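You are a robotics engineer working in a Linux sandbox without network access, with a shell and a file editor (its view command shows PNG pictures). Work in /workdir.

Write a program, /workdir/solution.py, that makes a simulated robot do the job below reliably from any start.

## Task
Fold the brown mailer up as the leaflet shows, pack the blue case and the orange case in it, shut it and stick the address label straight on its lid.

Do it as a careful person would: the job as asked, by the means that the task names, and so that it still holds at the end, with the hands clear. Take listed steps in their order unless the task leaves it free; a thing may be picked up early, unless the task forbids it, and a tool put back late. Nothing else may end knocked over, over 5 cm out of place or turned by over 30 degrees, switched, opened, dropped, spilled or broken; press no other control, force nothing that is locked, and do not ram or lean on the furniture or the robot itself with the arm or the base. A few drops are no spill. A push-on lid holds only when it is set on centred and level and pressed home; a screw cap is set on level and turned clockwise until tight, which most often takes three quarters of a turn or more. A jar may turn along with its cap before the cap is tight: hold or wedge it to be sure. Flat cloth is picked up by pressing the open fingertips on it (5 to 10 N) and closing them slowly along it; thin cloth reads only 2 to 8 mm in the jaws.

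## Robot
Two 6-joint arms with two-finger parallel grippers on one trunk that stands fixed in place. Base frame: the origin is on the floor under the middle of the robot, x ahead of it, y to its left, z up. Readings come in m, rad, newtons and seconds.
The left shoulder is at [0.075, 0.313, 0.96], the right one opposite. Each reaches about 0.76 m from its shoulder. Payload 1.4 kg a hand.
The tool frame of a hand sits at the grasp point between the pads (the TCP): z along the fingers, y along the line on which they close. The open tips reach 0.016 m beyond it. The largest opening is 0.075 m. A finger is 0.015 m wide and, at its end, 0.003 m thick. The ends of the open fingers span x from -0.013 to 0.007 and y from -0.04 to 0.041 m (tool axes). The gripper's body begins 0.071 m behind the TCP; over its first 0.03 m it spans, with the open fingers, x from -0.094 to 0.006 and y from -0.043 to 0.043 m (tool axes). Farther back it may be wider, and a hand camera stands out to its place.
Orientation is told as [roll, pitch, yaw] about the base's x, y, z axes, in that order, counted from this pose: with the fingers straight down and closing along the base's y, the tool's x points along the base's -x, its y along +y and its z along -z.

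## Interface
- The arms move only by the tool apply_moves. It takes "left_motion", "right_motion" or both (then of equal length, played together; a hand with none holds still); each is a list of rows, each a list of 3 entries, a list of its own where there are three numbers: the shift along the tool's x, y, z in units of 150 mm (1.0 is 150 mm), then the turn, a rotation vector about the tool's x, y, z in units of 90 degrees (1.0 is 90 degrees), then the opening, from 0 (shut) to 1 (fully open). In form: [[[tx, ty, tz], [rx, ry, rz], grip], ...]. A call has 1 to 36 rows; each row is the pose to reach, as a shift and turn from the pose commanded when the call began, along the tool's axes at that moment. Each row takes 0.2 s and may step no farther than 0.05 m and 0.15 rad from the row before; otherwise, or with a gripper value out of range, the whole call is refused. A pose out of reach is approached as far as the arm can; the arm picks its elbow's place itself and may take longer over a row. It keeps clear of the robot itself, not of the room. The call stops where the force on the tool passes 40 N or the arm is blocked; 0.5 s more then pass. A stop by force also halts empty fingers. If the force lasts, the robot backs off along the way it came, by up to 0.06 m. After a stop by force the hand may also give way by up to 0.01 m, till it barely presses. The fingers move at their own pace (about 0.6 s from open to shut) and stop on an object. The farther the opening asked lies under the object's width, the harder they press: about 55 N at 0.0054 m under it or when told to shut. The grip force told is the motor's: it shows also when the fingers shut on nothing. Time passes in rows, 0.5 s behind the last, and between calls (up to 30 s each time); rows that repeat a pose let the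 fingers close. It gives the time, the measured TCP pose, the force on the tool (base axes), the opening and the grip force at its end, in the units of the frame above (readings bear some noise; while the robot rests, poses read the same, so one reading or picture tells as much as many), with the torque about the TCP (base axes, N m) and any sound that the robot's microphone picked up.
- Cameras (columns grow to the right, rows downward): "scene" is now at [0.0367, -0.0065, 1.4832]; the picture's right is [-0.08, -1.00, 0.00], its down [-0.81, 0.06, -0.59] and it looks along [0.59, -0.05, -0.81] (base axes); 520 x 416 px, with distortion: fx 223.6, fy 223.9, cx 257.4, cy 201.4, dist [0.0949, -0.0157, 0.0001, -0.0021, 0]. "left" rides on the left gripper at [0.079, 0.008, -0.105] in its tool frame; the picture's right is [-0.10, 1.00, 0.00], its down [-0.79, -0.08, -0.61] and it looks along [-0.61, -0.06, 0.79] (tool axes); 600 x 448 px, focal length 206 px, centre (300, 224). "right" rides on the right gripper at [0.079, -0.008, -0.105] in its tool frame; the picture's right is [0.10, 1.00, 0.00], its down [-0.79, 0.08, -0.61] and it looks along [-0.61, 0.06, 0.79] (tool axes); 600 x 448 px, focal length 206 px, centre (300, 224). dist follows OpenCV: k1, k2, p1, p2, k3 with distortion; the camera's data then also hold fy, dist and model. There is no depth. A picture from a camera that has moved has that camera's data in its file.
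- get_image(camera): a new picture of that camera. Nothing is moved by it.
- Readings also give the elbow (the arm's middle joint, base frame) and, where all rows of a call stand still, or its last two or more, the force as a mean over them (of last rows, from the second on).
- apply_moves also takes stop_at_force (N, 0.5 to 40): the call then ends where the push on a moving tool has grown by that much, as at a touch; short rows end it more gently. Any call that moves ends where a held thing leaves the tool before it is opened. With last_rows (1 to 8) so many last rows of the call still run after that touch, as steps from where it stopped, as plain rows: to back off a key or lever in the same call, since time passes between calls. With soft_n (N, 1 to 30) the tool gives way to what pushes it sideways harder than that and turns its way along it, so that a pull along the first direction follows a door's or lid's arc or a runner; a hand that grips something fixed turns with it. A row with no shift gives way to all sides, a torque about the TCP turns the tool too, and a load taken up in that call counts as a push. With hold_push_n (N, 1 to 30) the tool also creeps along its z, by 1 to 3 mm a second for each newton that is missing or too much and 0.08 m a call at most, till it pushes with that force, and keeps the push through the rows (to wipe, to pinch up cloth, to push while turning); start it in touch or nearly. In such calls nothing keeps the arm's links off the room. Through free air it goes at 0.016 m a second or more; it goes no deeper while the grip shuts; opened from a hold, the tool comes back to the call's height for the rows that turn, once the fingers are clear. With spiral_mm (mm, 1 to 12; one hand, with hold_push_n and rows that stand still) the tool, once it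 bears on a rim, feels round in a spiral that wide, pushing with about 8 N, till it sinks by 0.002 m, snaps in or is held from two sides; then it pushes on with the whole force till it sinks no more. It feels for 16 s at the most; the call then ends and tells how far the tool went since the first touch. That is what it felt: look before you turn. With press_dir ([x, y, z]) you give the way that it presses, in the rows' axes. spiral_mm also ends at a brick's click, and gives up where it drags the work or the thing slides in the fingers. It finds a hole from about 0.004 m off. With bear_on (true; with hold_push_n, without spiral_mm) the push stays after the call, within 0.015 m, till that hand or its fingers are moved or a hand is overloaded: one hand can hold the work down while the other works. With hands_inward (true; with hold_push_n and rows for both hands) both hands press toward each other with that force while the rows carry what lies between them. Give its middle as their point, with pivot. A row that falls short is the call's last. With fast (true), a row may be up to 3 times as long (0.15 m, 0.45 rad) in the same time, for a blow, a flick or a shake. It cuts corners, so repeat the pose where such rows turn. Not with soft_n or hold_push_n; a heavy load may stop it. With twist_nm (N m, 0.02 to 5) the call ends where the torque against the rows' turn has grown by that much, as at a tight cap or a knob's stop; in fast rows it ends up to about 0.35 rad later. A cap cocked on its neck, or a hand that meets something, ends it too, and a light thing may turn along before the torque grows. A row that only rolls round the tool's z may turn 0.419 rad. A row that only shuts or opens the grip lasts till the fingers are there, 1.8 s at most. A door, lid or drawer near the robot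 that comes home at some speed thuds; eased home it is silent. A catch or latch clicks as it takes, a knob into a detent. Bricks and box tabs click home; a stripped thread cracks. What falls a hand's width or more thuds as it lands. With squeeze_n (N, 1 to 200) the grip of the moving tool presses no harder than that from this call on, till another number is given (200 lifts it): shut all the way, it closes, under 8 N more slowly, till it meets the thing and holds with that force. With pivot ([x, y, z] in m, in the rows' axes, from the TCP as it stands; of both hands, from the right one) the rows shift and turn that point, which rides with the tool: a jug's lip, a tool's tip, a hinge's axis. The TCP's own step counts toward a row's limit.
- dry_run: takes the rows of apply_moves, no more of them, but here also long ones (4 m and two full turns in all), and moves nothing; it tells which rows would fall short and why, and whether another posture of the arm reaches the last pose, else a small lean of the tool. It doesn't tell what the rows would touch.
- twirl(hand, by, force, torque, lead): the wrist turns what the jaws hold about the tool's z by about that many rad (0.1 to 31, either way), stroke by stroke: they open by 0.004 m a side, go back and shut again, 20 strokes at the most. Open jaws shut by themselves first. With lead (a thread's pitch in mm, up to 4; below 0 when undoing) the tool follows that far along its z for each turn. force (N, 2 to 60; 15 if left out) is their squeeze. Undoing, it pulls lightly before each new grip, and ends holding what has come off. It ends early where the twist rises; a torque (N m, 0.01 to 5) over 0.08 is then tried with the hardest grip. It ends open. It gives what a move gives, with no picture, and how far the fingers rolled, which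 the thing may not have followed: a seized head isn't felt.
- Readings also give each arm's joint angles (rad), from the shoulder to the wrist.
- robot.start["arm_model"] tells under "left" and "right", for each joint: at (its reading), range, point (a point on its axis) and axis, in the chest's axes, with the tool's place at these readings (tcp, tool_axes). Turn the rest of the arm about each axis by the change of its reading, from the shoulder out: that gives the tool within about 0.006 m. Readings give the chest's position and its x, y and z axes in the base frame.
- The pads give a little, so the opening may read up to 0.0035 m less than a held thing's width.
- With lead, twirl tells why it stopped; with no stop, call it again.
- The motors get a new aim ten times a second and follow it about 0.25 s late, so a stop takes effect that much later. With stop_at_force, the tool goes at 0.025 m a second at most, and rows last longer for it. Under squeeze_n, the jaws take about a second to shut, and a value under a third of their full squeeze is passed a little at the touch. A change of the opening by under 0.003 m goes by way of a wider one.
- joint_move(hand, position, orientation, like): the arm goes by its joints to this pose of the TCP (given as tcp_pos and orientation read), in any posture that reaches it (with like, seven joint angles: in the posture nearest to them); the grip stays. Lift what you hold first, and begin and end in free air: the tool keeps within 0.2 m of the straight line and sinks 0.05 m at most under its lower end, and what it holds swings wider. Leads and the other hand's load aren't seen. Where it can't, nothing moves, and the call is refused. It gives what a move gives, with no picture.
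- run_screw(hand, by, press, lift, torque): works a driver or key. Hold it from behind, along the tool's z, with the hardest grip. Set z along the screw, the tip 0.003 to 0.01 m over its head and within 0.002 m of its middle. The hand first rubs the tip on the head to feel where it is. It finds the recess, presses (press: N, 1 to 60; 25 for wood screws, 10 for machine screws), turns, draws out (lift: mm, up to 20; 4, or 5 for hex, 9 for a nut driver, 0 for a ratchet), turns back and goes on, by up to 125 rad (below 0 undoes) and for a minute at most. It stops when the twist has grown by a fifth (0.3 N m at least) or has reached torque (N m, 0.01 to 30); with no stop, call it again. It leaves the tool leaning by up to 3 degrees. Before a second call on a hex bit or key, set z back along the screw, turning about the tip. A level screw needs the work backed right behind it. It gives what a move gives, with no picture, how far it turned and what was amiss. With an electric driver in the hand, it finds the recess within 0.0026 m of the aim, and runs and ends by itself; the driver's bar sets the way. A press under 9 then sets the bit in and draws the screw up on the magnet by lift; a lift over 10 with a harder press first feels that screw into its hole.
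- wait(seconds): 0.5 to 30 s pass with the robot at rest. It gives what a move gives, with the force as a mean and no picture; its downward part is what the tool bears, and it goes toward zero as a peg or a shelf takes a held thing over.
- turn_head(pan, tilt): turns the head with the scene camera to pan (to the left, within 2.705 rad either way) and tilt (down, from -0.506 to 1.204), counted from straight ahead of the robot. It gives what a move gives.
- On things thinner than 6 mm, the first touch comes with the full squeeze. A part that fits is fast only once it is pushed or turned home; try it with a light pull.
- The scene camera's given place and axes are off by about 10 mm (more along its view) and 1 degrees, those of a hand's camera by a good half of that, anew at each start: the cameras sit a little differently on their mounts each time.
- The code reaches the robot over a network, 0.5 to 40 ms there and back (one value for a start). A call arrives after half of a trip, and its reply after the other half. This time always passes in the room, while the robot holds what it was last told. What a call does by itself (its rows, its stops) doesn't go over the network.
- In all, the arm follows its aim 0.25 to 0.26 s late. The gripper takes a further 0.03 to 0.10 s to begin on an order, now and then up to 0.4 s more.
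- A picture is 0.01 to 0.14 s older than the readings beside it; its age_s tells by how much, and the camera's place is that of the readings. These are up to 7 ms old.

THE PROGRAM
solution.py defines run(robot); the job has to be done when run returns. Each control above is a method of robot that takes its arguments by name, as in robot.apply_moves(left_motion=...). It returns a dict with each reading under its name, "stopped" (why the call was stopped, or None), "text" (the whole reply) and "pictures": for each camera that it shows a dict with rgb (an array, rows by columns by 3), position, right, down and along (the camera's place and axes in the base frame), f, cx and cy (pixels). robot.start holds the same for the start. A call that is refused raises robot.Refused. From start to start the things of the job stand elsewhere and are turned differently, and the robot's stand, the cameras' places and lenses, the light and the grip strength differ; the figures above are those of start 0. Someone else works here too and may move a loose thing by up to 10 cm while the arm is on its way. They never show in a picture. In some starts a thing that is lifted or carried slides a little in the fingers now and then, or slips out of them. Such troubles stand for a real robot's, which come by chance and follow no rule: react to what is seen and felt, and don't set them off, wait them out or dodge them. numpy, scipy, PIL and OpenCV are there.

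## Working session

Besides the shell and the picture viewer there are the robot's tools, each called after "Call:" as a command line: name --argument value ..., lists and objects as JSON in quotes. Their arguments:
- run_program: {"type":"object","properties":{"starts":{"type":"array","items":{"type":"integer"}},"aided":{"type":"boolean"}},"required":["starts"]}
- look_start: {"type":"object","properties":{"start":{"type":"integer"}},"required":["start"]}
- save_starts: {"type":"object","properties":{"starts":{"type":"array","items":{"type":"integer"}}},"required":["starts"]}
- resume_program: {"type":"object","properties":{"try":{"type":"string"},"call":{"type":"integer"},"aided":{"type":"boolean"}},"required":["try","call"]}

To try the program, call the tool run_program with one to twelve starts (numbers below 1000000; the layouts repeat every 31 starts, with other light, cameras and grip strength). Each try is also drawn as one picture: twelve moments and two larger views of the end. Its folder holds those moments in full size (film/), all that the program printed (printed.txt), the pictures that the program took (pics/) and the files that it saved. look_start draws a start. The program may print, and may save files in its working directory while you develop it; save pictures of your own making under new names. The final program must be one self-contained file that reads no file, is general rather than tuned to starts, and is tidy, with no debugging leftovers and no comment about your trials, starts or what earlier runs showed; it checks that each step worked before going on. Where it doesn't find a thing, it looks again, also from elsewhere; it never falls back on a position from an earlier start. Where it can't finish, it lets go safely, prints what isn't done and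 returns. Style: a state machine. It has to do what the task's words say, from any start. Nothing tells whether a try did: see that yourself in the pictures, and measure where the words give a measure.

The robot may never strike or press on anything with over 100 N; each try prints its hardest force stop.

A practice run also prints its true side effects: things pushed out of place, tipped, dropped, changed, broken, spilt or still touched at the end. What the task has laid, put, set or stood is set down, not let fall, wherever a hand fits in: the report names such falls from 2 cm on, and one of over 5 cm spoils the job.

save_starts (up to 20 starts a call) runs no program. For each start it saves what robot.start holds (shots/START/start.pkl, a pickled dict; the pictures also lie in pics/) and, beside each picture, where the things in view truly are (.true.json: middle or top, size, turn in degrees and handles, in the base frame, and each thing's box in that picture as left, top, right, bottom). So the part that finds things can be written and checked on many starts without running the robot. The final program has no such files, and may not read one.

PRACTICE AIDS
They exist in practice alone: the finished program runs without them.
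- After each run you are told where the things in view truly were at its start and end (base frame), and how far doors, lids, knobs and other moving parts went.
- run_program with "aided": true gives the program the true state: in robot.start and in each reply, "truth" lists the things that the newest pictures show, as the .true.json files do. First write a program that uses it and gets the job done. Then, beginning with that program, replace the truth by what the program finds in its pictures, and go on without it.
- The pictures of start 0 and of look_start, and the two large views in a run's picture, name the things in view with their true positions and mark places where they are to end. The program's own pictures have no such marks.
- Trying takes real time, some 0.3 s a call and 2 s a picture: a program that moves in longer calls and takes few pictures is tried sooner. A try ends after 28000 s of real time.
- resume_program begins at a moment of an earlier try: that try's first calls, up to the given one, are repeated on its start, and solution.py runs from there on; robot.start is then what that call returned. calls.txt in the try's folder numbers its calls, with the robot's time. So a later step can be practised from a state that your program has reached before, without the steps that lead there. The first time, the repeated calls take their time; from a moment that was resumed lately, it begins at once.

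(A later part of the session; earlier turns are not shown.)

```bash
cd /workdir && cat src/c_model.py src/d_plan.py
```

```text
# ---------------------------------------------------------------- shapes of the mailer and the arms

CARD = 0.003
FLOOR_X, FLOOR_Y, EAR_X, WALL = 83.3, 49.4, 80.0, 55.2
LID_X, LID_Y, FLAP_Y = 72.0, 104.7, 200.2


def both_ways(half):
    return half + [(-x, y) for x, y in half[::-1] if x]


def panel_table():
    """Each panel: its parent, a point and the axis of its crease, and its outline in the flat blank (mm)."""
    panels = {
        "floor": (None, (0, 0), EX, both_ways([(FLOOR_X, -FLOOR_Y), (FLOOR_X, FLOOR_Y)])),
        "front": ("floor", (0, -FLOOR_Y), -EX, both_ways([(0, -93.5), (8, -97), (12, -104), (80, -104), (80, -FLOOR_Y)])),
        "back": ("floor", (0, FLOOR_Y), EX, both_ways([(80, FLOOR_Y), (80, LID_Y)])),
        "lid": ("back", (0, LID_Y), EX, both_ways([(LID_X, LID_Y), (LID_X, FLAP_Y)])),
        "flap": ("lid", (0, FLAP_Y), EX, both_ways([(67.3, FLAP_Y), (67.3, 225), (64.5, 237), (57, 245), (45, 248)]))}
    ear = [(80, 52.7), (120, 52.7), (124.3, 57), (124.3, 87), (100, 101), (80, 102.5)]
    at_sides = {
        "front ear": ("front", EAR_X, [(x, -y) for x, y in ear[::-1]]),
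        "back ear": ("back", EAR_X, ear),
        "outer": ("floor", FLOOR_X, [(FLOOR_X, -51.2), (138.5, -51.2), (138.5, 51.2), (FLOOR_X, 51.2)]),
        "top": ("outer", 138.5, [(138.5, -47), (145, -47), (145, 47), (138.5, 47)]),
        "inner": ("top", 145, [(145, -46.7), (198.3, -44), (198.3, -9), (201, -9), (201, 9), (198.3, 9), (198.3, 44), (145, 46.7)]),
        "wing": ("lid", LID_X, [(72, 107), (80, 108), (90, 113.5), (105, 128.5), (117, 147), (117, 176.5), (72, 193)])}
    for hand in HANDS:
        s = -SIDE[hand]
        for name, (parent, crease, outline) in at_sides.items():
            parent = parent if parent in panels else hand + " " + parent
            panels[hand + " " + name] = (parent, (s * crease, 0), -s * EY, [(s * x, y) for x, y in outline[::s]])
    return {name: (parent, np.array([*point, 500 * CARD]) / 1000, axis, np.array([[x, y, 500 * CARD] for x, y in outline]) / 1000)
            for name, (parent, point, axis, outline) in panels.items()}


PANELS = panel_table()


class Mailer:
    """Where the mailer is and how far each crease is folded. Its x runs to its right side, its y to the lid."""

    def __init__(self, x, y, yaw, folds=None):
        self.x, self.y, self.yaw = x, y, yaw
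        self.folds = dict.fromkeys(PANELS, 0.0) | (folds or {})

    @property
    def middle(self):
        return np.array([self.x, self.y, TABLE])

    def at(self, x, y, z):
        """A point given in the mailer's own millimetres."""
        return self.middle + self.way(x, y, z) / 1000

    def way(self, x, y, z):
        return rot_z(self.yaw) @ np.array([x, y, z], float)

    def aim(self, fingers, camera_side):
        return rot_z(self.yaw) @ aim(fingers, camera_side)

    def own(self, point):
        return (point - self.middle) @ rot_z(self.yaw) * 1000

    def folded(self, folds):
        return Mailer(self.x, self.y, self.yaw, self.folds | folds)

    def frames(self):
        """For each panel the turn and shift that take it from the flat blank to its place in the room."""
        frames = {None: (rot_z(self.yaw), self.middle)}
        for name, (parent, point, axis, _) in PANELS.items():
            R, t = frames[parent]
            turn = rot(axis * self.folds[name])
            frames[name] = R @ turn, t + R @ (point - turn @ point)
        del frames[None]
        return frames

    def outlines(self):
        return {name: PANELS[name][3] @ R.T + t for name, (R, t) in self.frames().items()}


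def polygon_distance(points, outline):
    """Distance of plane points from a polygon, below zero inside it."""
    a, d = outline[None, :, :2], (np.roll(outline, -1, 0) - outline)[None, :, :2]
    w = points[:, None, :2] - a
    t = np.clip(np.sum(w * d, 2) / np.sum(d * d, 2), 0, 1)
    distance = np.linalg.norm(w - t[..., None] * d, axis=2).min(1)
    crossing = ((w[..., 1] < 0) != (w[..., 1] < d[..., 1])) & (w[..., 0] < w[..., 1] * d[..., 0] / (d[..., 1] + 1e-12))
    return np.where(crossing.sum(1) % 2, -distance, distance)


def finger_balls():
    """Balls (x, y, z, radius) that fill one finger, with its pad in the plane y = 0."""
    balls = []
    for z, flare in ((14.5, -7), (11, -11), (6, -16), (0, -21), (-8, -28), (-18, -37), (-30, -49), (-44, -66), (-60, -90)):
        r = min(1.5 + 0.13 * (14.5 - z), 11)
        balls += [(x, r, z, r) for x in np.linspace(flare + r, 6 - r, 2 + int((6 - flare) / (2 * r + 2)))]
    return np.array(balls + [(x, 11, -78, 13) for x in np.linspace(-81, -7, 4)]) / 1000


FINGER_BALLS = finger_balls()
HAND_BALLS = np.array([(x, y, -86, 16) for x in (-78, -55, -32, -10) for y in (-28, -9, 9, 28)]
                      + [(-44, 0, z, 31) for z in (-112, -135, -160, -185)]
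                      + [(x, 0, -105, 12) for x in (0, 20, 40, 60)] + [(82, 0, -115, 27)]) / 1000


def arm_balls(hand, way):
    """Balls that fill an arm at a waypoint."""
    finger = FINGER_BALLS + [0, way.grip * OPENING / 2, 0, 0]
    balls = np.vstack([finger, finger * [1, -1, 1, 1], HAND_BALLS])
    balls[:, :3] = balls[:, :3] @ way.R.T + way.p
    points, axes = chain(hand, joints_for(hand, way.p, way.R))[2:]
    outward = SIDE[hand] * axes[4]
    links = [(*(points[4] + outward * d), 0.033) for d in (0.04, 0.065)] + [(*(points[3] + points[4]) / 2 + outward * 0.035, 0.036)]
    links += [(*(points[3] + (points[2] - points[3]) * t), 0.042 + 0.015 * t) for t in np.linspace(0, 1, 8)]
    return np.vstack([balls, links])


def gap_between(a, b):
    return (np.linalg.norm(a[:, None, :3] - b[None, :, :3], axis=2) - a[:, 3:] - b[:, 3]).min()


# ---------------------------------------------------------------- finding a way through the room

PARK = {h: Way([0.3, 0.42 * SIDE[h], 1.0], DOWN, 1.0) for h in HANDS}
TRUNK_X, TRUNK_Z = 0.16, 0.87


class Block:
    """An upright box: the middle of its top, its length along its own x and y, and its turn."""

    def __init__(self, top, size, yaw):
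        self.top, self.size, self.yaw = np.array(top, float), np.array(size, float), yaw

    def distance(self, points):
        own = (points - self.top) @ rot_z(self.yaw)
        out = np.c_[abs(own[:, :2]) - self.size / 2, own[:, 2]]
        return np.linalg.norm(np.maximum(out, 0), axis=1) + np.minimum(out.max(1), 0)


class Space:
    """What one arm has to keep clear of."""

    def __init__(self, arm, blocks, mailer=None, other=None):
        self.arm, self.hand, self.blocks = arm, arm.hand, dict(blocks)
        self.frames = mailer.frames() if mailer else {}
        self.other = arm_balls(OTHER[arm.hand], other) if other else None

    def gaps(self, way):
        """The room that is left at a waypoint, to each thing."""
        balls = arm_balls(self.hand, way)
        points, radius = balls[:, :3], balls[:, 3]
        gaps = {"joints": 0.4 * self.arm.joint_margin(way), "table": (points[:, 2] - radius).min() - TABLE,
                "trunk": (np.maximum(points[:, 0] - TRUNK_X, points[:, 2] - TRUNK_Z) - radius).min() + 0.01}
        for name, block in self.blocks.items():
            gaps[name] = (block.distance(points) - radius).min()
        for name, (R, t) in self.frames.items():
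            own = (points - t) @ R
            height = abs(own[:, 2] - CARD / 2)
            near = height - radius < 0.04
            if near.any():
                aside = np.maximum(polygon_distance(own[near], PANELS[name][3]), 0)
                gaps[name] = (np.hypot(aside, height[near]) - radius[near]).min() - CARD / 2
        if self.other is not None:
            gaps["other arm"] = gap_between(balls, self.other) - 0.01
        return gaps

    def gap(self, way, but=()):
        return min(gap for name, gap in self.gaps(way).items() if name not in but)

    def line(self, a, b):
        """Waypoints from one pose to another: straight for the tool when they are close, else for the joints."""
        qa, qb = joints_for(self.hand, a.p, a.R), joints_for(self.hand, b.p, b.R)
        n = int(max(np.linalg.norm(b.p - a.p) / 0.025, abs(qb - qa).max() / 0.09)) + 1
        steps = np.linspace(0, 1, n + 1)[1:]
        if abs(qb - qa).max() < 0.9 and np.allclose(a.R, b.R):
            return [a.toward(b, t) for t in steps]
        return [Way(*chain(self.hand, qa + (qb - qa) * t)[:2], a.grip + (b.grip - a.grip) * t) for t in steps]

    def route(self, start, goal, margin=0.02):
        """A short clear chain of lines between two poses: by way of poses above and behind them, else of random ones."""
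        if self.arm.joint_margin(goal) < -0.02:
            raise Trouble("a pose is out of the %s arm's reach" % self.hand)
        ends = [(end, min(margin, self.gap(end) - 0.002)) for end in (start, goal)]

        def clear(way):
            return self.gap(way) >= min([margin] + [gap + 0.1 * np.linalg.norm(way.p - end.p) for end, gap in ends])

        detours = [end.but(EZ * up - end.R[:, 2] * back + EY * SIDE[self.hand] * out) for end in (start, goal)
                   for up, back, out in ((0.04, 0, 0), (0, 0.05, 0), (0.04, 0.08, 0), (0.1, 0, 0), (0.05, 0.02, 0.1))]
        detours += [Way([x, y * SIDE[self.hand], z], DOWN, goal.grip) for x, y, z in ((0.3, 0.42, 1.0), (0.33, 0.25, 0.95))]
        nodes, checked = [start, goal], {}
        random = np.random.default_rng(0)
        qa, qb = joints_for(self.hand, start.p, start.R), joints_for(self.hand, goal.p, goal.R)
        for spread in (0.1, 0.2, 0.3, 0.5, 0.7, 0):
            nodes += [way for way in detours if clear(way)]
            ways = self._search(nodes, checked, clear)
            if ways:
                return ways
            detours = [Way(*chain(self.hand, np.clip(qa + (qb - qa) * t + random.normal(0, spread, 6), Q_LOW + 0.08, Q_HIGH - 0.08))[:2],
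                           goal.grip) for t in np.clip(random.uniform(-0.3, 1.3, 30), 0, 1)]
        raise Trouble("the %s arm finds no clear way" % self.hand)

    def _search(self, nodes, checked, clear):
        """The shortest way from the first node to the second, testing lines only as they come into question."""
        joints = np.array([joints_for(self.hand, way.p, way.R) for way in nodes]) * [1.5, 1.5, 1.5, 1, 1, 0.4]
        cost = np.linalg.norm(joints[:, None] - joints, axis=2) + 0.2
        for leg in checked:
            if not checked[leg]:
                cost[leg] = np.inf
        for _ in range(120):
            length, before = dijkstra(cost, indices=0, return_predecessors=True)
            if not np.isfinite(length[1]):
                break
            legs, i = [], 1
            while i:
                legs.insert(0, (before[i], i))
                i = before[i]
            for leg in legs:
                if leg not in checked:
                    ways = self.line(nodes[leg[0]], nodes[leg[1]])
                    order = sorted(range(len(ways)), key=lambda k: (k % 4, k))
                    checked[leg] = ways if all(clear(ways[k]) for k in order) else None
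                if not checked[leg]:
                    cost[leg] = np.inf
                    break
            else:
                return [way for leg in legs for way in checked[leg]]
```

```bash
cd /workdir && cat dev/x.py
```

```text
# ---- dev helpers
import pickle
np.set_printoptions(precision=1,suppress=True,linewidth=220)
LOG=open('log.txt','a')
def log(*a): print(*a,file=LOG,flush=True)
def true_mailer(r):
    f={}; m=None
    for t in r.get('truth',[]):
        if 'now' in t and 'mailer' in t['name']:
            n=t['name'][13:].replace('wall top','top').replace(' wall','').replace('lid wing','wing').replace('lid tuck flap','flap').replace('tuck ','').replace('lid flap','flap'); f[n]=t['now']*DEG
        if t['name']=='brown mailer': m=t
    if m is None: return None
    M=Mailer(m['centre'][0],m['centre'][1],m['yaw']*DEG,f); M.z=m['centre'][2]-0.741; M.tilt=m['tilt']; M.seen=f; return M
short=lambda n:''.join(w[0] for w in n.split()) if ' ' in n else n
class X(Rig):
    def __init__(s,robot,cal=None):
        super().__init__(robot); s.L=[robot.start]; s.m=None
        if cal:
            for h in HANDS:
                x=np.array(cal[h]); a=s[h]; a.offsets,a.shift,a.mount_p,a.mount_R=x[:6],x[6:9],x[9:12],rot(x[12:15]); a.resync(a.goal.grip)
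    def take(s,r):
        super().take(r); s.L.append(r)
        for l in r['text'].split('\n'):
            if l and (':' not in l or any(k in l for k in('reach','sound','heard','click','stop'))) and 'so far' not in l: log('   >>',l[:230])
    def pic(s,c):
        r=s.robot.get_image(camera=c); s.L.append(r); return r['pictures'][c]
    def see(s):
        M=true_mailer(s.L[-1])
        if s.m is not None: M.folds=s.m.folds|M.seen
        s.m=M; return s.m
    def rep(s,tag,h=None,finger=0):
        M=true_mailer(s.L[-1]); m=s.m; o=[tag]
        if h: a=s[h]; o+=[h[0],'tip',m.own(a.tip(finger)),'lag',m.own(a.pose[0])-m.own(a.goal.p),'F',(a.force@rot_z(m.yaw)).round(),'g%.1f/%.0f'%(a.gap*1000,s.reply[h+'_grip_force'])]
        if M: o+=[' '.join('%s %.0f'%(short(k),v/DEG) if abs(v)>8*DEG else '%s %.1f'%(short(k),v/DEG) for k,v in sorted(M.seen.items()) if abs(v)>1.5*DEG or short(k) in s.watch),'| m %.0f %.0f %.0f'%(*m.own(M.middle)[:2],wrap(M.yaw-m.yaw)/DEG),'z%.0f t%d'%(M.z*1000,M.tilt) if M.tilt or M.z>0.0015 else '']
        B=[arm_balls(k,Way(*s[k].pose,s[k].gap/OPENING)) for k in HANDS]
        if all(x is not None for x in B) and gap_between(*B)<0.02: o.append('HANDS %.0f'%(gap_between(*B)*1000))
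        log(*o)
    watch=()
    blocks={}
    def space(s,h,m='now',but=()):
        return Space(s[h],{k:v for k,v in s.blocks.items() if k not in but},s.m if m=='now' else m,Way(*s[OTHER[h]].pose,s[OTHER[h]].goal.grip))
    def mv(s,h,*ways,check=True,**k):
        sp=s.space(h,m=None)
        for w in ways:
            g=sp.gaps(w); g.pop('table'); n=min(g,key=g.get)
            if g[n]<0.006 and check: log('   CHECK',h,n,'%.0f'%(g[n]*1000),'at',s.m.own(w.p).round())
        return s.move({h:list(ways)},**k)
    def go(s,h,w,**k):
        sp=s.space(h,**k); g=sp.gaps(w); n=min(g,key=g.get)
        if g[n]<0.004: log('   tight goal',h,n,'%.0f'%(g[n]*1000))
        return s.move({h:sp.route(s[h].goal,w)},step=0.045,turn=0.14)
    def travel(s,goals):
        for h,w in goals.items(): s.go(h,w)
    def park(s,*hs):
        s.travel({h:PARK[h] for h in hs or HANDS})
    def look(s):
        s.pic('scene'); s.see()
        for t in s.L[-1]['truth']:
            if t['name'].endswith(' case'): s.blocks[t['name']]=Block([*t['centre'][:2],t['foot_top_z'][1]],t['size'][:2],t['yaw']*DEG)
        return s.m
    def keep(s,name):
        pickle.dump({h:s[h].__dict__|{'goal':s[h].goal.__dict__} for h in HANDS}|{'blocks':{k:v.__dict__ for k,v in s.blocks.items()},'m':(s.m.x,s.m.y,s.m.yaw,s.m.folds)},open(name+'.pkl','wb'))
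        log('kept',name,'t',s.reply['time'])
    def restore(s,path):
        d=pickle.load(open(path,'rb')); s.m=Mailer(*d['m']); s.L.append(s.robot.start); s.blocks={k:Block(**v) for k,v in d['blocks'].items()}
        for h in HANDS:
            s[h].__dict__.update(d[h]); s[h].update(s.robot.start); s[h].goal=Way(**d[h]['goal'])
CAL={
13 : {'left': [-0.01341, -0.00435, 0.01973, -0.08834, -0.01949, 0.02271, -0.01828, -0.00077, 0.00343, -0.00102, -0.00514, -0.00043, 0.00178, 0.0021, 0.00702], 'right': [0.01374, 0.00751, -0.00225, -0.00973, 0.02368, -0.03102, -0.0014, -0.00084, 0.00358, 0.00233, -0.00568, -0.0125, -0.00222, -0.00245, 0.00243]} ,
26 : {'left': [-0.00039, 0.00156, 0.00638, -0.02354, 0.00656, -0.01602, -0.00381, 0.00096, 0.00055, -0.00261, -0.00337, 0.00038, -0.00731, -0.01059, -0.00729], 'right': [0.00598, 0.00073, 0.00699, -0.05113, 0.03329, 0.0428, -0.01007, 0.00103, 0.00346, -0.00158, 0.00299, 0.0092, 3e-05, -0.00954, -0.01232]} ,
7 : {'left': [-0.00855, -0.00104, 0.01366, -0.03072, -0.00226, 0.01915, -0.00601, -0.00146, 0.00286, -0.00479, -0.00495, 0.00958, 7e-05, -0.01451, -0.00249], 'right': [0.00426, 0.0061, -0.00251, -0.04505, 0.02008, 0.00428, -0.01015, -6e-05, 0.00068, -0.01244, 0.00529, 0.0188, 0.00578, -0.0007, 0.00324]} ,
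}

def lean(beta,toward):
    """finger direction when the wrist leans by beta (deg) toward an azimuth (deg)"""
    return [-np.sin(beta*DEG)*np.cos(toward*DEG),-np.sin(beta*DEG)*np.sin(toward*DEG),-np.cos(beta*DEG)]
def drag(b,to,pts=None,R=None,F=6):
    m=b.see(); a=wrap(to[2]*DEG-m.yaw); mid=Mailer(0,0,m.yaw+a/2)
    pts=pts or {h:mid.own(mid.middle+[0,0.088*SIDE[h],0])[:2] for h in HANDS}
    R=R or {h:aim(lean(25,SIDE[h]*125),[-1,0,0]) for h in HANDS}
    at=lambda h,k,z=3:Mailer(m.x+(to[0]-m.x)*k,m.y+(to[1]-m.y)*k,m.yaw+a*k).at(*pts[h],z)
    W=lambda h,k,z=3,F=0,mu=0:at_tip(at(h,k,z),R[h],0,push=mu*F*unit(at(h,k+.01)-at(h,k))-F*EZ)
    b.travel({h:W(h,0,70) for h in HANDS}); b.move({h:[W(h,0,8),W(h,0,3,F)] for h in HANDS},step=0.015)
    n=int(max(np.linalg.norm(at(h,1)-at(h,0)) for h in HANDS)/0.012)+1
    b.move({h:[W(h,k,3,F,0.62) for k in np.linspace(0,1.04,n+1)] for h in HANDS},rest=1)
    b.move({h:[W(h,1.04,3,F),W(h,1.04),W(h,1.04,70)] for h in HANDS}); m=b.see(); log('dragged',to,m.x,m.y,m.yaw/DEG)
def hold(b,h,x,y,R,F=16,g=0.0,z=3):
    w=at_tip(b.m.at(x,y,z),R,g)
    b.go(h,w.but([0,0,.025])); b.move({h:[w.but([0,0,.01]),w.but([0,0,.004]),w,w.but(push=[0,0,-2]),w.but(push=[0,0,-F])]},step=0.008,ramp=3); b.rep('hold',h); b.see()
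def unhold(b,h,up=0.03):
    w=b[h].goal.but(push=[0,0,0]); b.move({h:[w,w.but([0,0,up])]},ramp=5)
def ear_way(m,h,wall,th,ph,r,psi,gam,g,off=0,y=74,N=0,T=0,down=0):
    """outer pad's end at r along the ear (off below its middle plane); tool plane at psi"""
    s=-SIDE[h]; k=1 if wall=='back' else -1; ear='%s %s ear'%(h,wall)
    Re,t=m.folded({wall:th*DEG,ear:ph*DEG}).frames()[ear]; Rp=m.folded({wall:th*DEG,ear:psi*DEG}).frames()[ear][0]
    c,n=np.cos(gam*DEG),np.sin(gam*DEG); R=Rp@aim([-s*c,-k*n,0],[s*n,-k*c,0]); f=-np.sign(R[:,1]@Rp[:,2])
    w=at_tip(Re@(np.array([s*(80+r),k*y,1.5-off])/1000)+t,R,g,f,push=Re@[-s*N,0,T]-down*EZ); w.f=f; return w
def tool(m,az,el,roll=0,cam=1):
    """finger axis from tip to wrist at azimuth az / elevation el (mailer frame); roll 0: pads face up/down; cam +1: camera at az+90"""
    d=np.array([np.cos(el*DEG)*np.cos(az*DEG),np.cos(el*DEG)*np.sin(az*DEG),np.sin(el*DEG)])
    c=cam*np.array([-np.sin(az*DEG),np.cos(az*DEG),0]); up=np.cross(d,c)*cam
    return m.aim(-d,c*np.cos(roll*DEG)+up*np.sin(roll*DEG))
def lower(R): return -np.sign(R[2,1])
def wall_pt(m,wall,x,r,th,off=0):
    k=1 if wall=='back' else -1; t=th*DEG; off=off+1.5
    return m.at(x,k*(49.4+r*np.cos(t)+off*np.sin(t)),1.5+r*np.sin(t)-off*np.cos(t))
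def scoop_ear(b,h,wall,az=0,cam=-1):
    """lift an ear by friction, then slide the lower finger in under it and under the wall's end"""
    m=b.m; s=-SIDE[h]; k=1 if wall=='back' else -1; A=lambda a:a if s>0 else 180-a; cam=cam*s
    def W(th,r,B,off=0,N=0,down=0,y=72,T=0,g=.6,a=0):
        t=th*DEG; R=tool(m,A(a*k),90-B,0,cam)
        return at_tip(m.at(s*(80+r*np.cos(t)+off*np.sin(t)),k*y,1.5+r*np.sin(t)-off*np.cos(t)),R,g,lower(R),push=m.way(s*(-N*np.cos(t)-T*np.sin(t)),0,T*np.cos(t)-N*np.sin(t)-down))
    mv=lambda *w,**k: b.move({h:list(w)},**k); f=lower(W(0,0,8).R)
    b.travel({h:W(0,54,8,-40)}); N=5
    for top in (18,24,36):
        mv(W(0,54,8,-6),W(0,54,8,0,down=2),W(0,44,8,0,N=2,down=3),W(0,44,8,0,N=N,down=3),step=0.01)
        mv(*[W(th,44,8,1,N=N,T=0.05*min(th,12+0.5*(th-12))) for th in (top/3,top*2/3,top)],rest=1); b.rep('ear up',h,f)
        mv(W(12,44,8,1,N=N-1),W(12,56,8),W(0,56,8,-12)); b.rep('  released',h,f)
    mv(W(5,56,40),W(0,54,40,down=2),W(0,38,45,down=2,N=1,y=74),step=0.01); b.rep('under ear',h,f)
    mv(W(0,25,52,down=2,N=1,y=80,g=.6,a=az/2),W(0,10,56,down=2,N=2,y=88,g=.6,a=az),step=0.01); b.rep('under ear',h,f)
    mv(W(0,-12,56,down=2,N=5,y=90,g=.6,a=az),step=0.008); b.rep('under wall',h,f)
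def wall_way(m,wall,x,r,th,R,g,off=0,F=0,down=0):
    k=1 if wall=='back' else -1; t=th*DEG
    return at_tip(wall_pt(m,wall,x,r,th,off),R,g,lower(R) if g else 0,push=m.way(0,-k*F*np.sin(t),F*np.cos(t)-down))
def stiffness(h,w):
    p,R,points,axes=chain(h,joints_for(h,w.p,w.R)); J=np.cross(axes,p+R[:,2]*TIP-points)
    return np.linalg.inv(J.T@(J/STIFFNESS[:,None]))
def stroke(b,h,ways,frames,limit=8,gain=0.7,tag=None,every=1,extra=None,finger=0):
    extra=np.zeros(3) if extra is None else extra
    for i,(w,Q) in enumerate(zip(ways,frames)):
        b.move({h:w.but(push=w.push+Q@extra)},step=0.015)
        a=b[h]; err=w.p+w.R[:,2]*TIP-a.pose[0]-a.pose[1][:,2]*TIP
        extra=extra+gain*Q.T@stiffness(h,w)@err; extra*=min(1,limit/np.linalg.norm(extra))
        if tag and (i%every==0 or i==len(ways)-1): b.rep('%s %s f%s'%(tag,i,Q.T@w.push+extra),h,finger)
    return extra
def edge_way(m,h,wall,th,r,B,x,g,off=0,N=0,T=0,down=0,cam=None):
    """lower pad's end r from a wall's crease, off outside its middle plane; the hand leans B away from the crease"""
    k=1 if wall=='back' else -1; t=th*DEG; R=m.aim(lean(B,90*k),[-1,0,0] if cam is None else cam); f=np.sign(R[:,1]@m.way(0,k,-0.001)) if g else 0
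    w=at_tip(m.at(x,k*(49.4+r*np.cos(t)+off*np.sin(t)),1.5+r*np.sin(t)-off*np.cos(t)),R,g,f,push=m.way(0,-k*(N*np.cos(t)+T*np.sin(t)),T*np.cos(t)-N*np.sin(t)-down)); w.f=f; return w
def scoop_flap(b,h,x=0):
    m=b.m; W=lambda z,r,B,g=.6,**k: edge_way(m,h,'back',0,r,B,x,g,-z,**k); f=W(0,0,8).f; mv=lambda *w,**k: b.move({h:list(w)},**k)
    b.travel({h:W(30,209,8)})
    mv(W(6,209,8),W(0,209,8,down=2),W(0,198.6,8,N=2,down=3),W(0,198.6,8,N=4,down=3),step=0.01); b.rep('in',h,f)
    mv(W(10,198,8,N=4,T=.3),W(24,197,8,N=4,T=.6),rest=1); b.rep('up',h,f)
    mv(W(10,198,8,N=3),W(8,210,8)); b.rep('released',h,f)
    mv(W(5,212,42),W(0,208,42,down=2),W(0,190,45,down=2,N=1.5),W(0,180,48,down=2,N=2),step=0.01); b.rep('under',h,f)
def on_panel(m,name,x,y,z=1.5):
    R,t=m.frames()[name]; return R@np.array([x,y,z])/1000+t,R
def flap_way(m,th,r,B,g=.6,x=-40,off=0,N=0,T=0,down=0,front=0,lid=None):
    M=m.folded({'back':th*DEG,'lid':(min(th,12) if lid is None else lid)*DEG}); p,Q=on_panel(M,'flap',x,49.4+r,1.5-off)
    c=m.at(0,-49.4,1.5); F=rot(m.way(front*DEG,0,0)); p=c+F@(p-c); Q=F@Q
    R=m.aim(lean(B,90),[-1,0,0]); f=np.sign(R[:,1]@m.way(0,1,-0.001))
    w=at_tip(p,R,g,f,push=Q@[0,-N,T]-down*EZ); w.f=f; return w

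ROOM13={'switches':Block([0.59,0.65,0.83],[0.08,0.52],0),'chart':Block([0.755,0.66,1.0],[0.09,0.46],0),'leaflet':Block([0.82,-0.02,1.0],[0.06,0.36],0),'feeder':Block([0.559,-0.33,0.815],[0.12,0.118],-79*DEG)}
def move_case(b,name,x,y,yaw):
    h='left'; c=b.blocks[name]; sp=b.space(h,but=[name]); best=None
    for flip in (0,np.pi):
      for end in (yaw*DEG,yaw*DEG+np.pi):
        for tilt,side in [(t,s) for t in (0,-12,12,-24,24,-36,36) for s in (0,-9,9)]:
            W=[at_tip(np.array([*p,TABLE+0.004+abs(tilt)*1e-4+abs(side)*4e-4]),rot_z(a+flip+np.pi/2)@DOWN@rot_x(side*DEG)@rot_y(tilt*DEG),0.85) for p,a in((c.top[:2],c.yaw),((x,y),end))]
            g=min(min(sp.gap(w.but([0,0,z]),['table','front','floor']) for z in(0,0.04)) for w in W)
            sc=min(g,0.02)-abs(tilt)*1e-4-abs(side)*5e-4-abs(wrap(end-c.yaw))*1e-3
            if best is None or sc>best[0]: best=sc,(tilt,side),W
    log(name,best[:2]); a,z=best[2]
    b.go(h,a.but([0,0,0.05])); b.move({h:a},step=0.02); b.move({h:a.but(grip=0)},rest=1,squeeze_n=20); log('gap',b[h].gap)
    b.move({h:[a.but([0,0,0.03],0)]+sp.line(a.but([0,0,0.03],0),z.but([0,0,0.03],0))+[z.but([0,0,0.008],0),z.but(grip=0)]},step=0.025,rest=1)
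    b.move({h:[z,z.but([0,0,0.001]),z.but([0,0,0.06])]},squeeze_n=200); b.blocks[name]=Block([x,y,0.757],c.size,yaw*DEG)
SPOTS=[(x*s,y) for s in(1,-1) for x,y in((110,0),(110,30),(110,-30),(170,0),(100,-75),(55,-75),(100,75),(50,130),(50,175),(95,160),(40,222),(55,0))]+[(0,-70),(0,222),(0,150)]
def slide_step(b,to,F=6):
    m=b.m; a=wrap(to.yaw-m.yaw); mid=lambda k:Mailer(m.x+(to.x-m.x)*k,m.y+(to.y-m.y)*k,m.yaw+a*k)
    R={h:aim(lean(20,SIDE[h]*135),[-1,0,0]) for h in HANDS}
    W=lambda h,p,k,z=3,F=0,mu=0:at_tip(mid(k).at(*p,z),R[h],0,push=mu*F*unit(mid(k+.01).at(*p,0)-mid(k).at(*p,0)+1e-9)-F*EZ)
    ok={h:[p for p in SPOTS if all(Space(b[h],b.blocks).gap(W(h,p,k),['table'])>0.012 and mid(k).at(*p,0)[0]>0.33 for k in(0,.5,1))] for h in HANDS}
    pairs=sorted(((p,q) for p in ok['left'] for q in ok['right']),key=lambda pq:-min(min((mid(k).at(*pq[0],0)-mid(k).at(*pq[1],0))[1] for k in(0,1)),0.3))
    p,q=pairs[0]; pts={'left':p,'right':q}
    for h in HANDS: b.go(h,W(h,pts[h],0,45))
    b.move({h:[W(h,pts[h],0,8),W(h,pts[h],0,3,F)] for h in HANDS},step=0.015)
    n=int(max(np.linalg.norm(mid(1).at(*pts[h],0)-mid(0).at(*pts[h],0)) for h in HANDS)/0.012)+1
    b.move({h:[W(h,pts[h],k,3,F,0.62) for k in np.linspace(0,1,n+1)] for h in HANDS},rest=1)
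    lag={h:(b[h].tip()-mid(1).at(*pts[h],3))*1000 for h in HANDS}
    b.move({h:[W(h,pts[h],1,3,F),W(h,pts[h],1),W(h,pts[h],1,45)] for h in HANDS}); m=b.see(); log('slid',pts,'to %.3f %.3f %.0f got %.3f %.3f %.0f'%(to.x,to.y,to.yaw/DEG,m.x,m.y,m.yaw/DEG),lag)
def slide(b,x,y,yaw):
    goal=Mailer(x,y,yaw*DEG); c=goal.at(0,40,0)
    for _ in range(7):
        m=b.m; a=wrap(goal.yaw-m.yaw)
        if abs(a)<3*DEG and np.hypot(m.x-x,m.y-y)<0.01: return
        a=m.yaw+a/np.ceil(abs(a)/(50*DEG)+1e-9); p=c-rot_z(a)@[0,0.04,0]
        slide_step(b,Mailer(p[0],p[1],a))
FAKE=False
def lid_way(m,th,r,B,g=.6,x=0,off=0,N=0,T=0,down=0,cam=(-1,0,0),az=90):
    """finger end at flat distance r from the back crease, lid and flap bent elastically"""
    M=m.folded({'back':th*DEG,'lid':min(th*.55,9)*DEG,'flap':min(th*.17,3)*DEG}); n='back' if r<55 else 'lid' if r<151 else 'flap'
    p,Q=on_panel(M,n,x,49.4+r,1.5-off); u=unit(p-m.at(x,49.4,1.5)); v=np.cross(m.way(1,0,0),u)
    R=m.aim(lean(B,az),cam); f=np.sign(R[:,1]@m.way(0,1,-0.001)) if g else 0
    w=at_tip(p,R,g,f,push=-N*u+T*v-down*EZ); w.f=f; return w
def toolq(m,az,el,gam=0,cam=1,roll=0):
    """as tool(), then swung by gam about the pads' normal toward the camera side"""
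    return tool(m,az,el,roll,cam)@rot_y(-gam*DEG)
def chain_way(m,h,th,r,B,gam=0,off=0,g=0.6,N=0,T=0,down=0,y=-24):
    """lower pad's end r from the side crease along the straight chain at th"""
    s=-SIDE[h]; t=th*DEG; R=toolq(m,90-90*s,90-B,gam,-s); f=lower(R) if B<=89 else 0
< truncated 18 characters >r(toolq(m,90-90*s,80,gam,-s))
    w=at_tip(m.at(s*(83.3+r*np.cos(t)+off*np.sin(t)),y,1.5+r*np.sin(t)-off*np.cos(t)),R,g,f,push=m.way(-s*(N*np.cos(t)+T*np.sin(t)),0,T*np.cos(t)-N*np.sin(t)-down)); w.f=f; return w
def front_way(m,th,r,el,gam=30,x=20,off=0,g=0.3,T=0,N=0,down=0,az=-90):
    t=th*DEG; R=toolq(m,az,el,gam,1); f=lower(toolq(m,az,45,gam,1))
    w=at_tip(wall_pt(m,'front',x,r,th,off-1.5),R,g,f,push=m.way(0,N*np.cos(t)+T*np.sin(t),T*np.cos(t)-N*np.sin(t)-down)); w.f=f; return w

def scoop_chain(b,h):
    m=b.m; W=lambda *a,**k:chain_way(m,h,*a,**k); f=W(0,0,10).f
    b.go(h,W(0,123,10,off=-25))
    b.mv(h,W(0,122,10,off=-5),W(0,122,10,down=1.5),W(0,115,10,N=2,down=2),W(0,115,10,N=3.5,down=2),step=0.007,ramp=1)
    b.mv(h,W(0,115,10,N=3),W(9,115,10,N=3,T=.5),W(3,115,10,N=2),W(3,124,10),step=0.01); b.rep('released',h,f)
    b.mv(h,W(3,128,42),step=0.02); b.mv(h,W(0,124,42,down=1.2),W(0,112,42,N=1,down=1.2),W(0,110,45,N=2,down=1),W(2,106,58,N=2),W(2,98,58,N=2),step=0.005,ramp=1); b.rep('under',h,f)
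    return W
def plate_way(m,th,r,el,gam=30,x=20,off=0,g=0.3,T=0,N=0,down=0,az=-90,y0=49.4,f=None):
    """lower pad's end under a plate that turns about the line y0"""
    t=th*DEG; R=toolq(m,az,el,gam,1); f=lower(toolq(m,az,45,gam,1)) if f is None else f
    w=at_tip(m.at(x,y0-r*np.cos(t)-off*np.sin(t),1.5+r*np.sin(t)-off*np.cos(t)),R,g,f,push=m.way(0,N*np.cos(t)+T*np.sin(t),T*np.cos(t)-N*np.sin(t)-down)); w.f=f; return w
def leanings(leans=(0,15,28,40),step=30,cams=45):
    return [(B,aim(lean(B,a),[np.cos(c*DEG),np.sin(c*DEG),0])) for B in leans for a in(range(0,360,step) if B else [0]) for c in range(0,360,cams)]
def choose(b,h,cands,states,but=(),cap=0.02,tag=''):
    """cands: (cost, [way per state]); states: (mailer, other way)"""
    sp=[Space(b[h],b.blocks,m,o) for m,o in states]; best=(-9,None,None)
    for cost,ws in sorted(cands,key=lambda c:c[0]):
        if cap-cost<=best[0]: break
        if min(b[h].joint_margin(w) for w in ws)*0.4-cost<best[0]: continue
        g=cap; why='ok'
        for i,(s,w) in enumerate(zip(sp,ws)):
            G={k:v for k,v in s.gaps(w).items() if k not in but}; n=min(G,key=G.get)
            if G[n]<g: g,why=G[n],(i,n)
            if g-cost<best[0]: break
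        else: best=(g-cost,ws,(g,why))
    R=best[1][0].R; d=-R[:,2]
    log('chose',tag,h,'gap %.0f'%(best[2][0]*1000),best[2][1],'lean %.0f az %.0f cam %.0f'%(np.arccos(d[2])/DEG,np.arctan2(d[1],d[0])/DEG,np.arctan2(R[1,0],R[0,0])/DEG)); return best[1]
def now(b,h): return Way(*b[h].pose,b[h].goal.grip)
def hold_at(b,h,x,y,states,panel,F=16):
    p=b.m.at(x,y,3); ws=choose(b,h,[(B*1e-4,[at_tip(p+[0,0,0.001],R)]*len(states)) for B,R in leanings()],states,but=('table',)+panel,tag='hold')
    m=b.m; hold(b,h,x,y,ws[0].R,F); b.m=Mailer(m.x,m.y,m.yaw,b.m.folds)
def pinch_chain(b,h):
    m=b.m; W=lambda *a,**k:chain_way(m,h,*a,**k); f=W(0,0,10).f
    b.go(h,W(0,123,10,off=-25))
    b.mv(h,W(0,122,10,off=-5),W(0,122,10,down=1.5),W(0,115,10,N=2,down=2),W(0,115,10,N=3.5,down=2),step=0.007,ramp=1)
    b.mv(h,W(0,115,10,N=3),W(9,115,10,N=3,T=.5),W(3,115,10,N=2),W(3,124,10),step=0.01); b.rep('released',h,f)
    b.mv(h,W(3,128,42,g=.3),step=0.02); V=lambda *a,**k:W(*a,g=.3,**k)
    b.mv(h,V(0,124,42,down=1.2),V(0,112,42,N=1,down=1.2),V(0,110,45,N=2,down=1),V(2,106,60,N=2),V(3,98,60,N=2),step=0.005,ramp=1); b.rep('under',h,f)
    b.mv(h,V(12,98,62,N=2,T=.5),V(12,96,62,N=2,T=.5),step=0.008); b.rep('up',h,f)
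    tip=b[h].tip(f); R=b[h].goal.R
    b.mv(h,at_tip(tip,R,.3,f,push=m.way(SIDE[h]*1,0,0.5)),at_tip(tip,R,0.04,f,push=[0,0,.5])); b.mv(h,b[h].goal.but(grip=0),rest=1); b.rep('pinched',h,f)
    return W
def turned(w,c,v,shift=(0,0,0),**k):
    Q=rot(v); return Way(c+Q@(w.p-c)+shift,Q@w.R,k.get('grip',w.grip),k.get('push',w.push))
def where(b,*names):
    for t in b.L[-1]['truth']:
        for n in names:
            if t['name']=='brown mailer '+n: log('   at',n,b.m.own(np.array(t['centre'])))
def wall_pinch(m,th,r=25,x=32,gam=30,g=0,down=0,T=0,up=0):
    """pinch on the front wall, tips r from the crease"""
    t=th*DEG; return at_tip(wall_pt(m,'front',x,r,th,-1.5)+EZ*up,toolq(m,-90,th,gam,1),g,push=m.way(0,T*np.sin(t),T*np.cos(t)-down))
def plate_pinch(m,th,phi,r=16,x=29,gam=20,g=0,push=(0,0),up=0):
    """pinch on the front wall while the floor stands at th about the back crease"""
    t,u=th*DEG,(th+phi)*DEG
    return at_tip(m.at(x,49.4-98.8*np.cos(t)-r*np.cos(u),1.5+98.8*np.sin(t)+r*np.sin(u)+up),toolq(m,-90,th+phi,gam,np.sign(x)),g,push=m.way(0,*push))
def about_crease(m,yaw,y0=49.4,to=None):
    c=m.at(0,y0,0) if to is None else np.array([*to,TABLE]); p=c-rot_z(yaw*DEG)@[0,y0/1000,0]; return Mailer(p[0],p[1],yaw*DEG)
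def plane(b):
    T={t['name'][13:]:np.array(t['centre']) for t in b.L[-1]['truth'] if 'centre' in t and t['name'].startswith('brown')}
    ref={'front wall':(0,-76.7),'left front ear':(-102,-76),'right front ear':(102,-76),'':(0,0),'back wall':(0,77),'left back ear':(-102,76),'right back ear':(102,76)}
    k=[n for n in ref if n in T]; A=np.array([[*ref[n],0] for n in k])/1000; B=np.array([T[n] for n in k])
    Q=Rotation.align_vectors(B-B.mean(0),A-A.mean(0))[0].as_matrix(); c=B.mean(0)-Q@A.mean(0); own=rot_z(-b.m.yaw)@Q
    log('   plane',len(k),'centre',b.m.own(c),'yaw/roll/pitch',Rotation.from_matrix(own).as_euler('ZYX')/DEG,'front45',b.m.own(c+Q@[.045,-.104,0])); return c,Q
def ear_tip(m,h,wall,phi,r=31,up=27,off=4.5):
    s=-SIDE[h]; k=1 if wall=='back' else -1; n='%s %s ear'%(h,wall); M=m.folded({n:phi*DEG}); p,Q=on_panel(M,n,s*(80+r),k*(49.4+up),-off); return p,Q,M,n
def pick(b,h,pts,states,touch,cands,tag='',cap=0.015,g=0):
    best=(-9,); sps=[Space(b[h],b.blocks,M,now(b,OTHER[h])) for M in states]
    for cost,R in sorted(cands,key=lambda c:c[0]):
        if cap-cost<=best[0]: break
        ws=[at_tip(p,R,g) for p in pts]
        if min(b[h].joint_margin(w) for w in ws)*0.4-cost<best[0]: continue
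        lo,why=cap,'ok'
        for i,(sp,w) in enumerate(zip(sps,ws)):
            G={k:v+(0.014 if k in touch else 0) for k,v in sp.gaps(w).items()}; n=min(G,key=G.get)
            if G[n]<lo: lo,why=G[n],(i,n)
            if lo-cost<best[0]: break
        else: best=(lo-cost,R,lo,why)
    R=best[1]; d=-R[:,2]@rot_z(b.m.yaw); c=R[:,0]@rot_z(b.m.yaw)
    log('picked',tag,h,'gap %.0f'%(best[2]*1000),best[3],'own lean %.0f az %.0f cam %.0f'%(np.arccos(d[2])/DEG,np.arctan2(d[1],d[0])/DEG,np.arctan2(c[1],c[0])/DEG)); return R
def fold_ear(b,h,wall,top=158,T=1.3):
    m=b.m; A=(-22,0,35,70,105,135,top); ms=[m] if wall=='front' else [m,m.folded({'back':92*DEG})]
    E=[ear_tip(M,h,wall,a) for M in ms for a in A]; n=E[0][3]
    R=pick(b,h,[e[0] for e in E],[e[2].folded({n:max(e[2].folds[n],0)}) for e in E],(n,),[(B*2e-5,R) for B,R in leanings((20,30,40,50,60),20,20)],tag=n)
    W=lambda a,T:at_tip(ear_tip(m,h,wall,a)[0],R,0,push=ear_tip(m,h,wall,a)[1][:,2]*T)
    b.go(h,W(-30,0)); b.mv(h,W(-5,0),W(12,T),W(30,T),step=0.012); b.rep('ear 30',h)
    A=(60,90,120,140,top,top); stroke(b,h,[W(a,T) for a in A],[ear_tip(m,h,wall,a)[1] for a in A],limit=2,tag='ear')
    b.take(b.robot.wait(seconds=3)); b.pic('scene'); b.rep('held',h)
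    b.mv(h,W(130,T*.4),W(100,0),W(70,0),W(70,0).but(-R[:,2]*.03),step=0.015); b.pic('scene'); b.rep('released',h); b.see(); b.m=b.m.folded({n:b.m.folds[n] or 88*DEG})
def side_state(m,h,a,bc):
    return m.folded({h+' outer':a*DEG,h+' top':bc*DEG/2,h+' inner':bc*DEG/2})
def side_way(m,h,a,bc,B,r=38,gam=28,g=0,T=0,N=0,y=-8,off=0,extra=(0,0),dz=0):
    """inner finger's end on the inner wall, r from its crease; the hand leans B outward and gam to the front"""
    s=-SIDE[h]; p,Q=on_panel(side_state(m,h,a,bc),h+' inner',s*(145+r),y,-off)
    R=rot_z(m.yaw)@rot_y(s*B*DEG)@rot_x(gam*DEG)@aim([0,0,-1],[0,-1,0]); f=-np.sign(R[:,1]@rot_z(m.yaw)@rot_y(s*B*DEG)@[s,0,0])
    w=at_tip(p+EZ*dz/1000,R,g,f,push=Q@[-s*N,0,T]+m.way(s*extra[0],0,extra[1])); w.f=f; return w
def raise_side(b,h,F=14,gam=25):
    m=b.m; o=OTHER[h]; s=-SIDE[h]; hold=b[o].goal.but(push=[0,0,0]); W=lambda *a,**k:side_way(m,h,*a,gam=gam,**k); f=W(92,90,0).f
    b.go(h,W(0,0,62,r=75,dz=20,y=-25)); b.mv(o,hold,hold.but([0,0,.04]),ramp=5); b.mv(h,W(0,0,62,r=38,dz=12,y=-25),step=0.015); b.rep('under',h,f)
    b.move({h:[W(20,0,62,off=6,T=1,y=-20),W(25,0,60,off=6,T=1.3),W(30,0,56,off=6,T=1.3)],o:[hold.but([0,0,.02]),hold,hold.but(push=[0,0,-F])]},step=0.012,ramp=5); b.rep('down',h,f)
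    b.mv(h,W(50,0,42,off=6,T=1.3),W(70,0,25,off=6,T=1.3),W(90,5,10,off=6,T=1.5),step=0.012,rest=3); b.rep('side up',h,f)
    b.mv(h,W(60,0,30,off=6),W(35,0,50,off=6),W(35,0,50,off=6,r=80),step=0.015); b.pic('scene'); b.rep('released',h,f); b.see()
def roll_side(b,h,gam=25,entry=True):
    m=b.m; s=-SIDE[h]; W=lambda *a,**k:side_way(m,h,*a,gam=gam,**k); f=W(92,90,0).f
    if entry: b.go(h,W(35,0,50,off=6,r=80)); b.mv(h,W(35,0,50,off=6))
    b.mv(h,W(50,0,42,off=6,T=1.),W(70,0,25,off=6,T=1.3),W(90,5,10,off=6,T=1.5),W(92,30,5,off=4,T=2,r=36),step=0.012); b.rep('side up',h,f)
    for bc,r,out,e in ((60,34,30,(-2,-2)),(80,34,18,(-1.5,-3)),(95,34,16,(-1.5,-3.5)),(112,34,12,(-1.5,-4)),(128,35,2,(-1,-4)),(150,39,2,(0,-2)),(162,44,2,(0,-1))):
        w=W(92,bc,0,r=r); x=abs(m.own(w.p+w.R[:,2]*TIP)[0]); g=(85+out-x)/75 if bc>60 else .6
        b.mv(h,W(92,bc,0,r=r,g=g,extra=e),step=0.012); b.rep('side %d'%bc,h,f)
    w=W(92,180,0,r=43,g=.14); b.mv(h,w.but(grip=0),rest=5,squeeze_n=20); b.rep('shut',h,f)
    b.mv(h,w.but(grip=0),rest=2,squeeze_n=6); b.mv(h,w.but(grip=0,push=[0,0,-15]),rest=2); b.rep('dragged',h,f)
def side_hold(m,h,gam=25,y=0,g=0,F=0):
    s=-SIDE[h]; return at_tip(m.at(s*80,y,14),rot_z(m.yaw)@rot_x(gam*DEG)@aim([0,0,-1],[0,-1,0]),g,push=[0,0,-F])
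def nudge(b,h):
    m=b.m; s=-SIDE[h]; n=h+' wing'; E=[(on_panel(m.folded({'back':a*DEG}),n,s*88,140,-6),m.folded({'back':max(a*DEG,m.folds['back'])})) for a in (m.folds['back']/DEG-10,m.folds['back']/DEG,80,92)]
    R=pick(b,h,[e[0][0] for e in E],[e[1] for e in E],(n,),[(B*2e-5,R) for B,R in leanings((20,30,40,50,60),20,20)],tag=n)
    W=[at_tip(e[0][0],R,0,push=e[0][1][:,2]*T) for e,T in zip(E,(0,.2,.4,.5))]
    b.go(h,W[0]); b.mv(h,*W[1:],step=0.015,rest=2); b.rep('nudged',h); b.mv(h,W[2].but(push=[0,0,0]),W[1].but(push=[0,0,0]),W[1].but(m.way(s*.05,0,0),push=[0,0,0]),step=0.015); b.pic('scene'); b.rep('left it',h); b.see()
def boxed(m,**k):
    f={'front':82,'back':83}
    for h in HANDS: f|={h+' outer':90,h+' top':82,h+' inner':98,h+' front ear':89,h+' back ear':89}
    return m.folded({n:a*DEG for n,a in (f|{n.replace('_',' '):a for n,a in k.items()}).items()})
def ridge(b,h,y=-5,F=15,states=None):
    m=b.m; s=-SIDE[h]; p=m.at(s*80.5,y,59); st=states or [m]
    R=pick(b,h,[p]*len(st),st,[h+n for n in(' top',' outer',' inner',' front ear',' back ear')],[(B*2e-5,R) for B,R in leanings((0,20,30,40),20,20)],tag='ridge')
    w=at_tip(p,R,0); b.go(h,w.but([0,0,.03])); b.mv(h,w.but([0,0,.006]),w.but(push=[0,0,-2]),w.but(push=[0,0,-F]),step=0.008,ramp=3,rest=1); b.rep('ridge',h)
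def take_side(b,h):
    m=b.m; w=side_hold(m,h,g=.45); b.go(h,w.but(-w.R[:,2]*.075)); b.mv(h,w,step=0.02); b.mv(h,w.but(grip=0),rest=1,squeeze_n=50); b.mv(h,w.but(grip=0,push=[0,0,-12]),ramp=5); b.rep('holds',h)
def drop_side(b,h):
    w=b[h].goal.but(push=[0,0,0]); b.mv(h,w,ramp=5); b.mv(h,w.but(grip=.45),rest=1,squeeze_n=200); b.mv(h,w.but(-w.R[:,2]*.08,grip=.45))
def pack(b,name,x):
    h='left'; c=b.blocks[name]; m=b.m; sp=b.space(h,but=[name]); best=None; T=rot_x(25*DEG)@aim([0,0,-1],[0,-1,0])
    A=max((at_tip(np.array([*c.top[:2],TABLE+0.008]),rot_z(c.yaw+k*np.pi)@T,.9) for k in(0,1)),key=lambda w:min(sp.gap(w.but([0,0,z]),['table']) for z in(0,0.05))); log('case gap',sp.gaps(A))
    b.go(h,A.but([0,0,.05])); b.mv(h,A,step=0.015,check=False); b.mv(h,A.but(grip=0),rest=2,squeeze_n=25,check=False); b.rep('case',h); del b.blocks[name]
    Z=at_tip(m.at(x,3,11),rot_z(m.yaw)@T,0); b.mv(h,A.but([0,0,.09],0)); b.go(h,Z.but(m.way(0,-.006,.075))); b.mv(h,Z.but([0,0,.01]),Z.but(push=[0,0,-1.5]),step=0.012,rest=1); b.rep('in',h); b.pic(h)
    b.mv(h,Z.but(grip=.69),rest=1,squeeze_n=200); b.mv(h,Z.but(m.way(0,-.01,.08),grip=.69),step=0.02); b.pic('scene'); b.rep('out',h); b.see()
def wing_tip(m,h,phi,r=32,off=4.5):
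    s=-SIDE[h]; n=h+' wing'; M=m.folded({n:phi*DEG}); p,Q=on_panel(M,n,s*(72+r),160,-off); return p,Q,M,n
def fold_wing(b,h,top=160,T=1.8):
    m=b.m; A=(-25,0,35,70,105,135,top); E=[wing_tip(m,h,a) for a in A]; n=E[0][3]
    R=pick(b,h,[e[0] for e in E],[m]+[e[2] for e in E[1:]],(n,),[(B*2e-5,R) for B,R in leanings((30,45,60,75),20,20)],tag=n)
    W=lambda a,T:at_tip(wing_tip(m,h,a)[0],R,0,push=wing_tip(m,h,a)[1][:,2]*T)
    b.go(h,W(-35,0)); b.mv(h,W(-5,0),W(12,T),W(30,T),step=0.012); b.rep('wing 30',h)
    A=(60,90,120,140,top,top); stroke(b,h,[W(a,T) for a in A],[wing_tip(m,h,a)[1] for a in A],limit=2,tag='wing')
    b.take(b.robot.wait(seconds=3)); b.pic('scene'); b.rep('held',h)
    b.mv(h,W(130,T*.4),W(100,0),W(70,0),W(70,0).but(-R[:,2]*.03),step=0.015); b.pic('scene'); b.rep('released',h); b.m=m.folded({n:85*DEG})
def flap_pose(m,phi,beta,r,g,gam=30,x=-25,T=0,back=0,z=1.5):
    p,Q=on_panel(m.folded({'flap':phi*DEG}),'flap',x,200.2+r,z); R=rot_z(m.yaw)@rot_x(beta*DEG)@rot_y(-gam*DEG)@aim([0,0,-1],[-1,0,0])
    f=np.sign(R[:,1]@rot_z(m.yaw)@rot_x(beta*DEG)@EY); w=at_tip(p,R,g,f if z<=0 else 0,push=Q[:,2]*T+m.way(0,back,0)); w.f=f; return w
def fold_flap(b,h='left'):
    m=b.m; W=lambda *a,**k:flap_pose(m,*a,**k); f=W(0,0,0,0).f; w=W(20,28,16,.9)
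    b.go(h,w.but(-w.R[:,2]*.06)); b.mv(h,w,step=0.015); b.pic('scene'); b.rep('astride',h); b.mv(h,W(35,28,14,0,back=1),rest=2); b.rep('pinched',h)
    for phi in (60,85): b.mv(h,W(phi,phi-7,14,0,back=2),step=0.012); b.rep('flap %d'%phi,h)
    b.mv(h,W(85,76,18,.25,z=0,T=2,back=1.5),W(90,66,34,.55,z=-1,T=3,back=1),step=0.01); b.rep('pusher',h,f); b.pic('scene')
    for phi in (110,130,150,162): b.mv(h,W(phi,58,37,.55,z=-1,T=3.5),step=0.012); b.rep('flap %d'%phi,h,f)
    b.take(b.robot.wait(seconds=3)); b.pic('scene'); b.rep('held',h,f)
    b.mv(h,W(120,58,37,.55,z=-1,T=1),W(90,58,40,.55,z=-3),W(80,58,75,.55,z=-3),step=0.015); b.pic('scene'); b.rep('released',h,f); b.m=m.folded({'flap':90*DEG})
def lid_tip(m,a,r=78,x=10,off=4): M=m.folded({'lid':a*DEG}); return *on_panel(M,'lid',x,104.7+r,-off),M
def shut_lid(b,h='left'):
    m=b.m; A=(-12,0,30,60,97); E=[lid_tip(m,a) for a in A]
    R=pick(b,h,[e[0] for e in E],[m]+[e[2] for e in E[1:]],('lid','flap'),[(B*2e-5,R) for B,R in leanings((0,15,30,45,60),20,20)],tag='lid')
    W=lambda a,T,D=0:at_tip(lid_tip(m,a)[0],R,0,push=lid_tip(m,a)[1][:,2]*T-D*EZ)
    b.go(h,W(-15,0)); b.mv(h,W(0,.5),W(15,2),step=0.012)
    for a in (30,45,60,70,80,90,97): b.mv(h,W(a,2.5),step=0.012); b.rep('lid %d'%a,h); (a in(45,70,97)) and b.pic('scene')
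    b.mv(h,W(97,8),rest=3); b.rep('pressed',h); b.keep('pressed'); b.mv(h,W(97,0),W(97,0).but([0,0,.07]),step=0.012); b.pic('scene'); b.rep('free',h)
```

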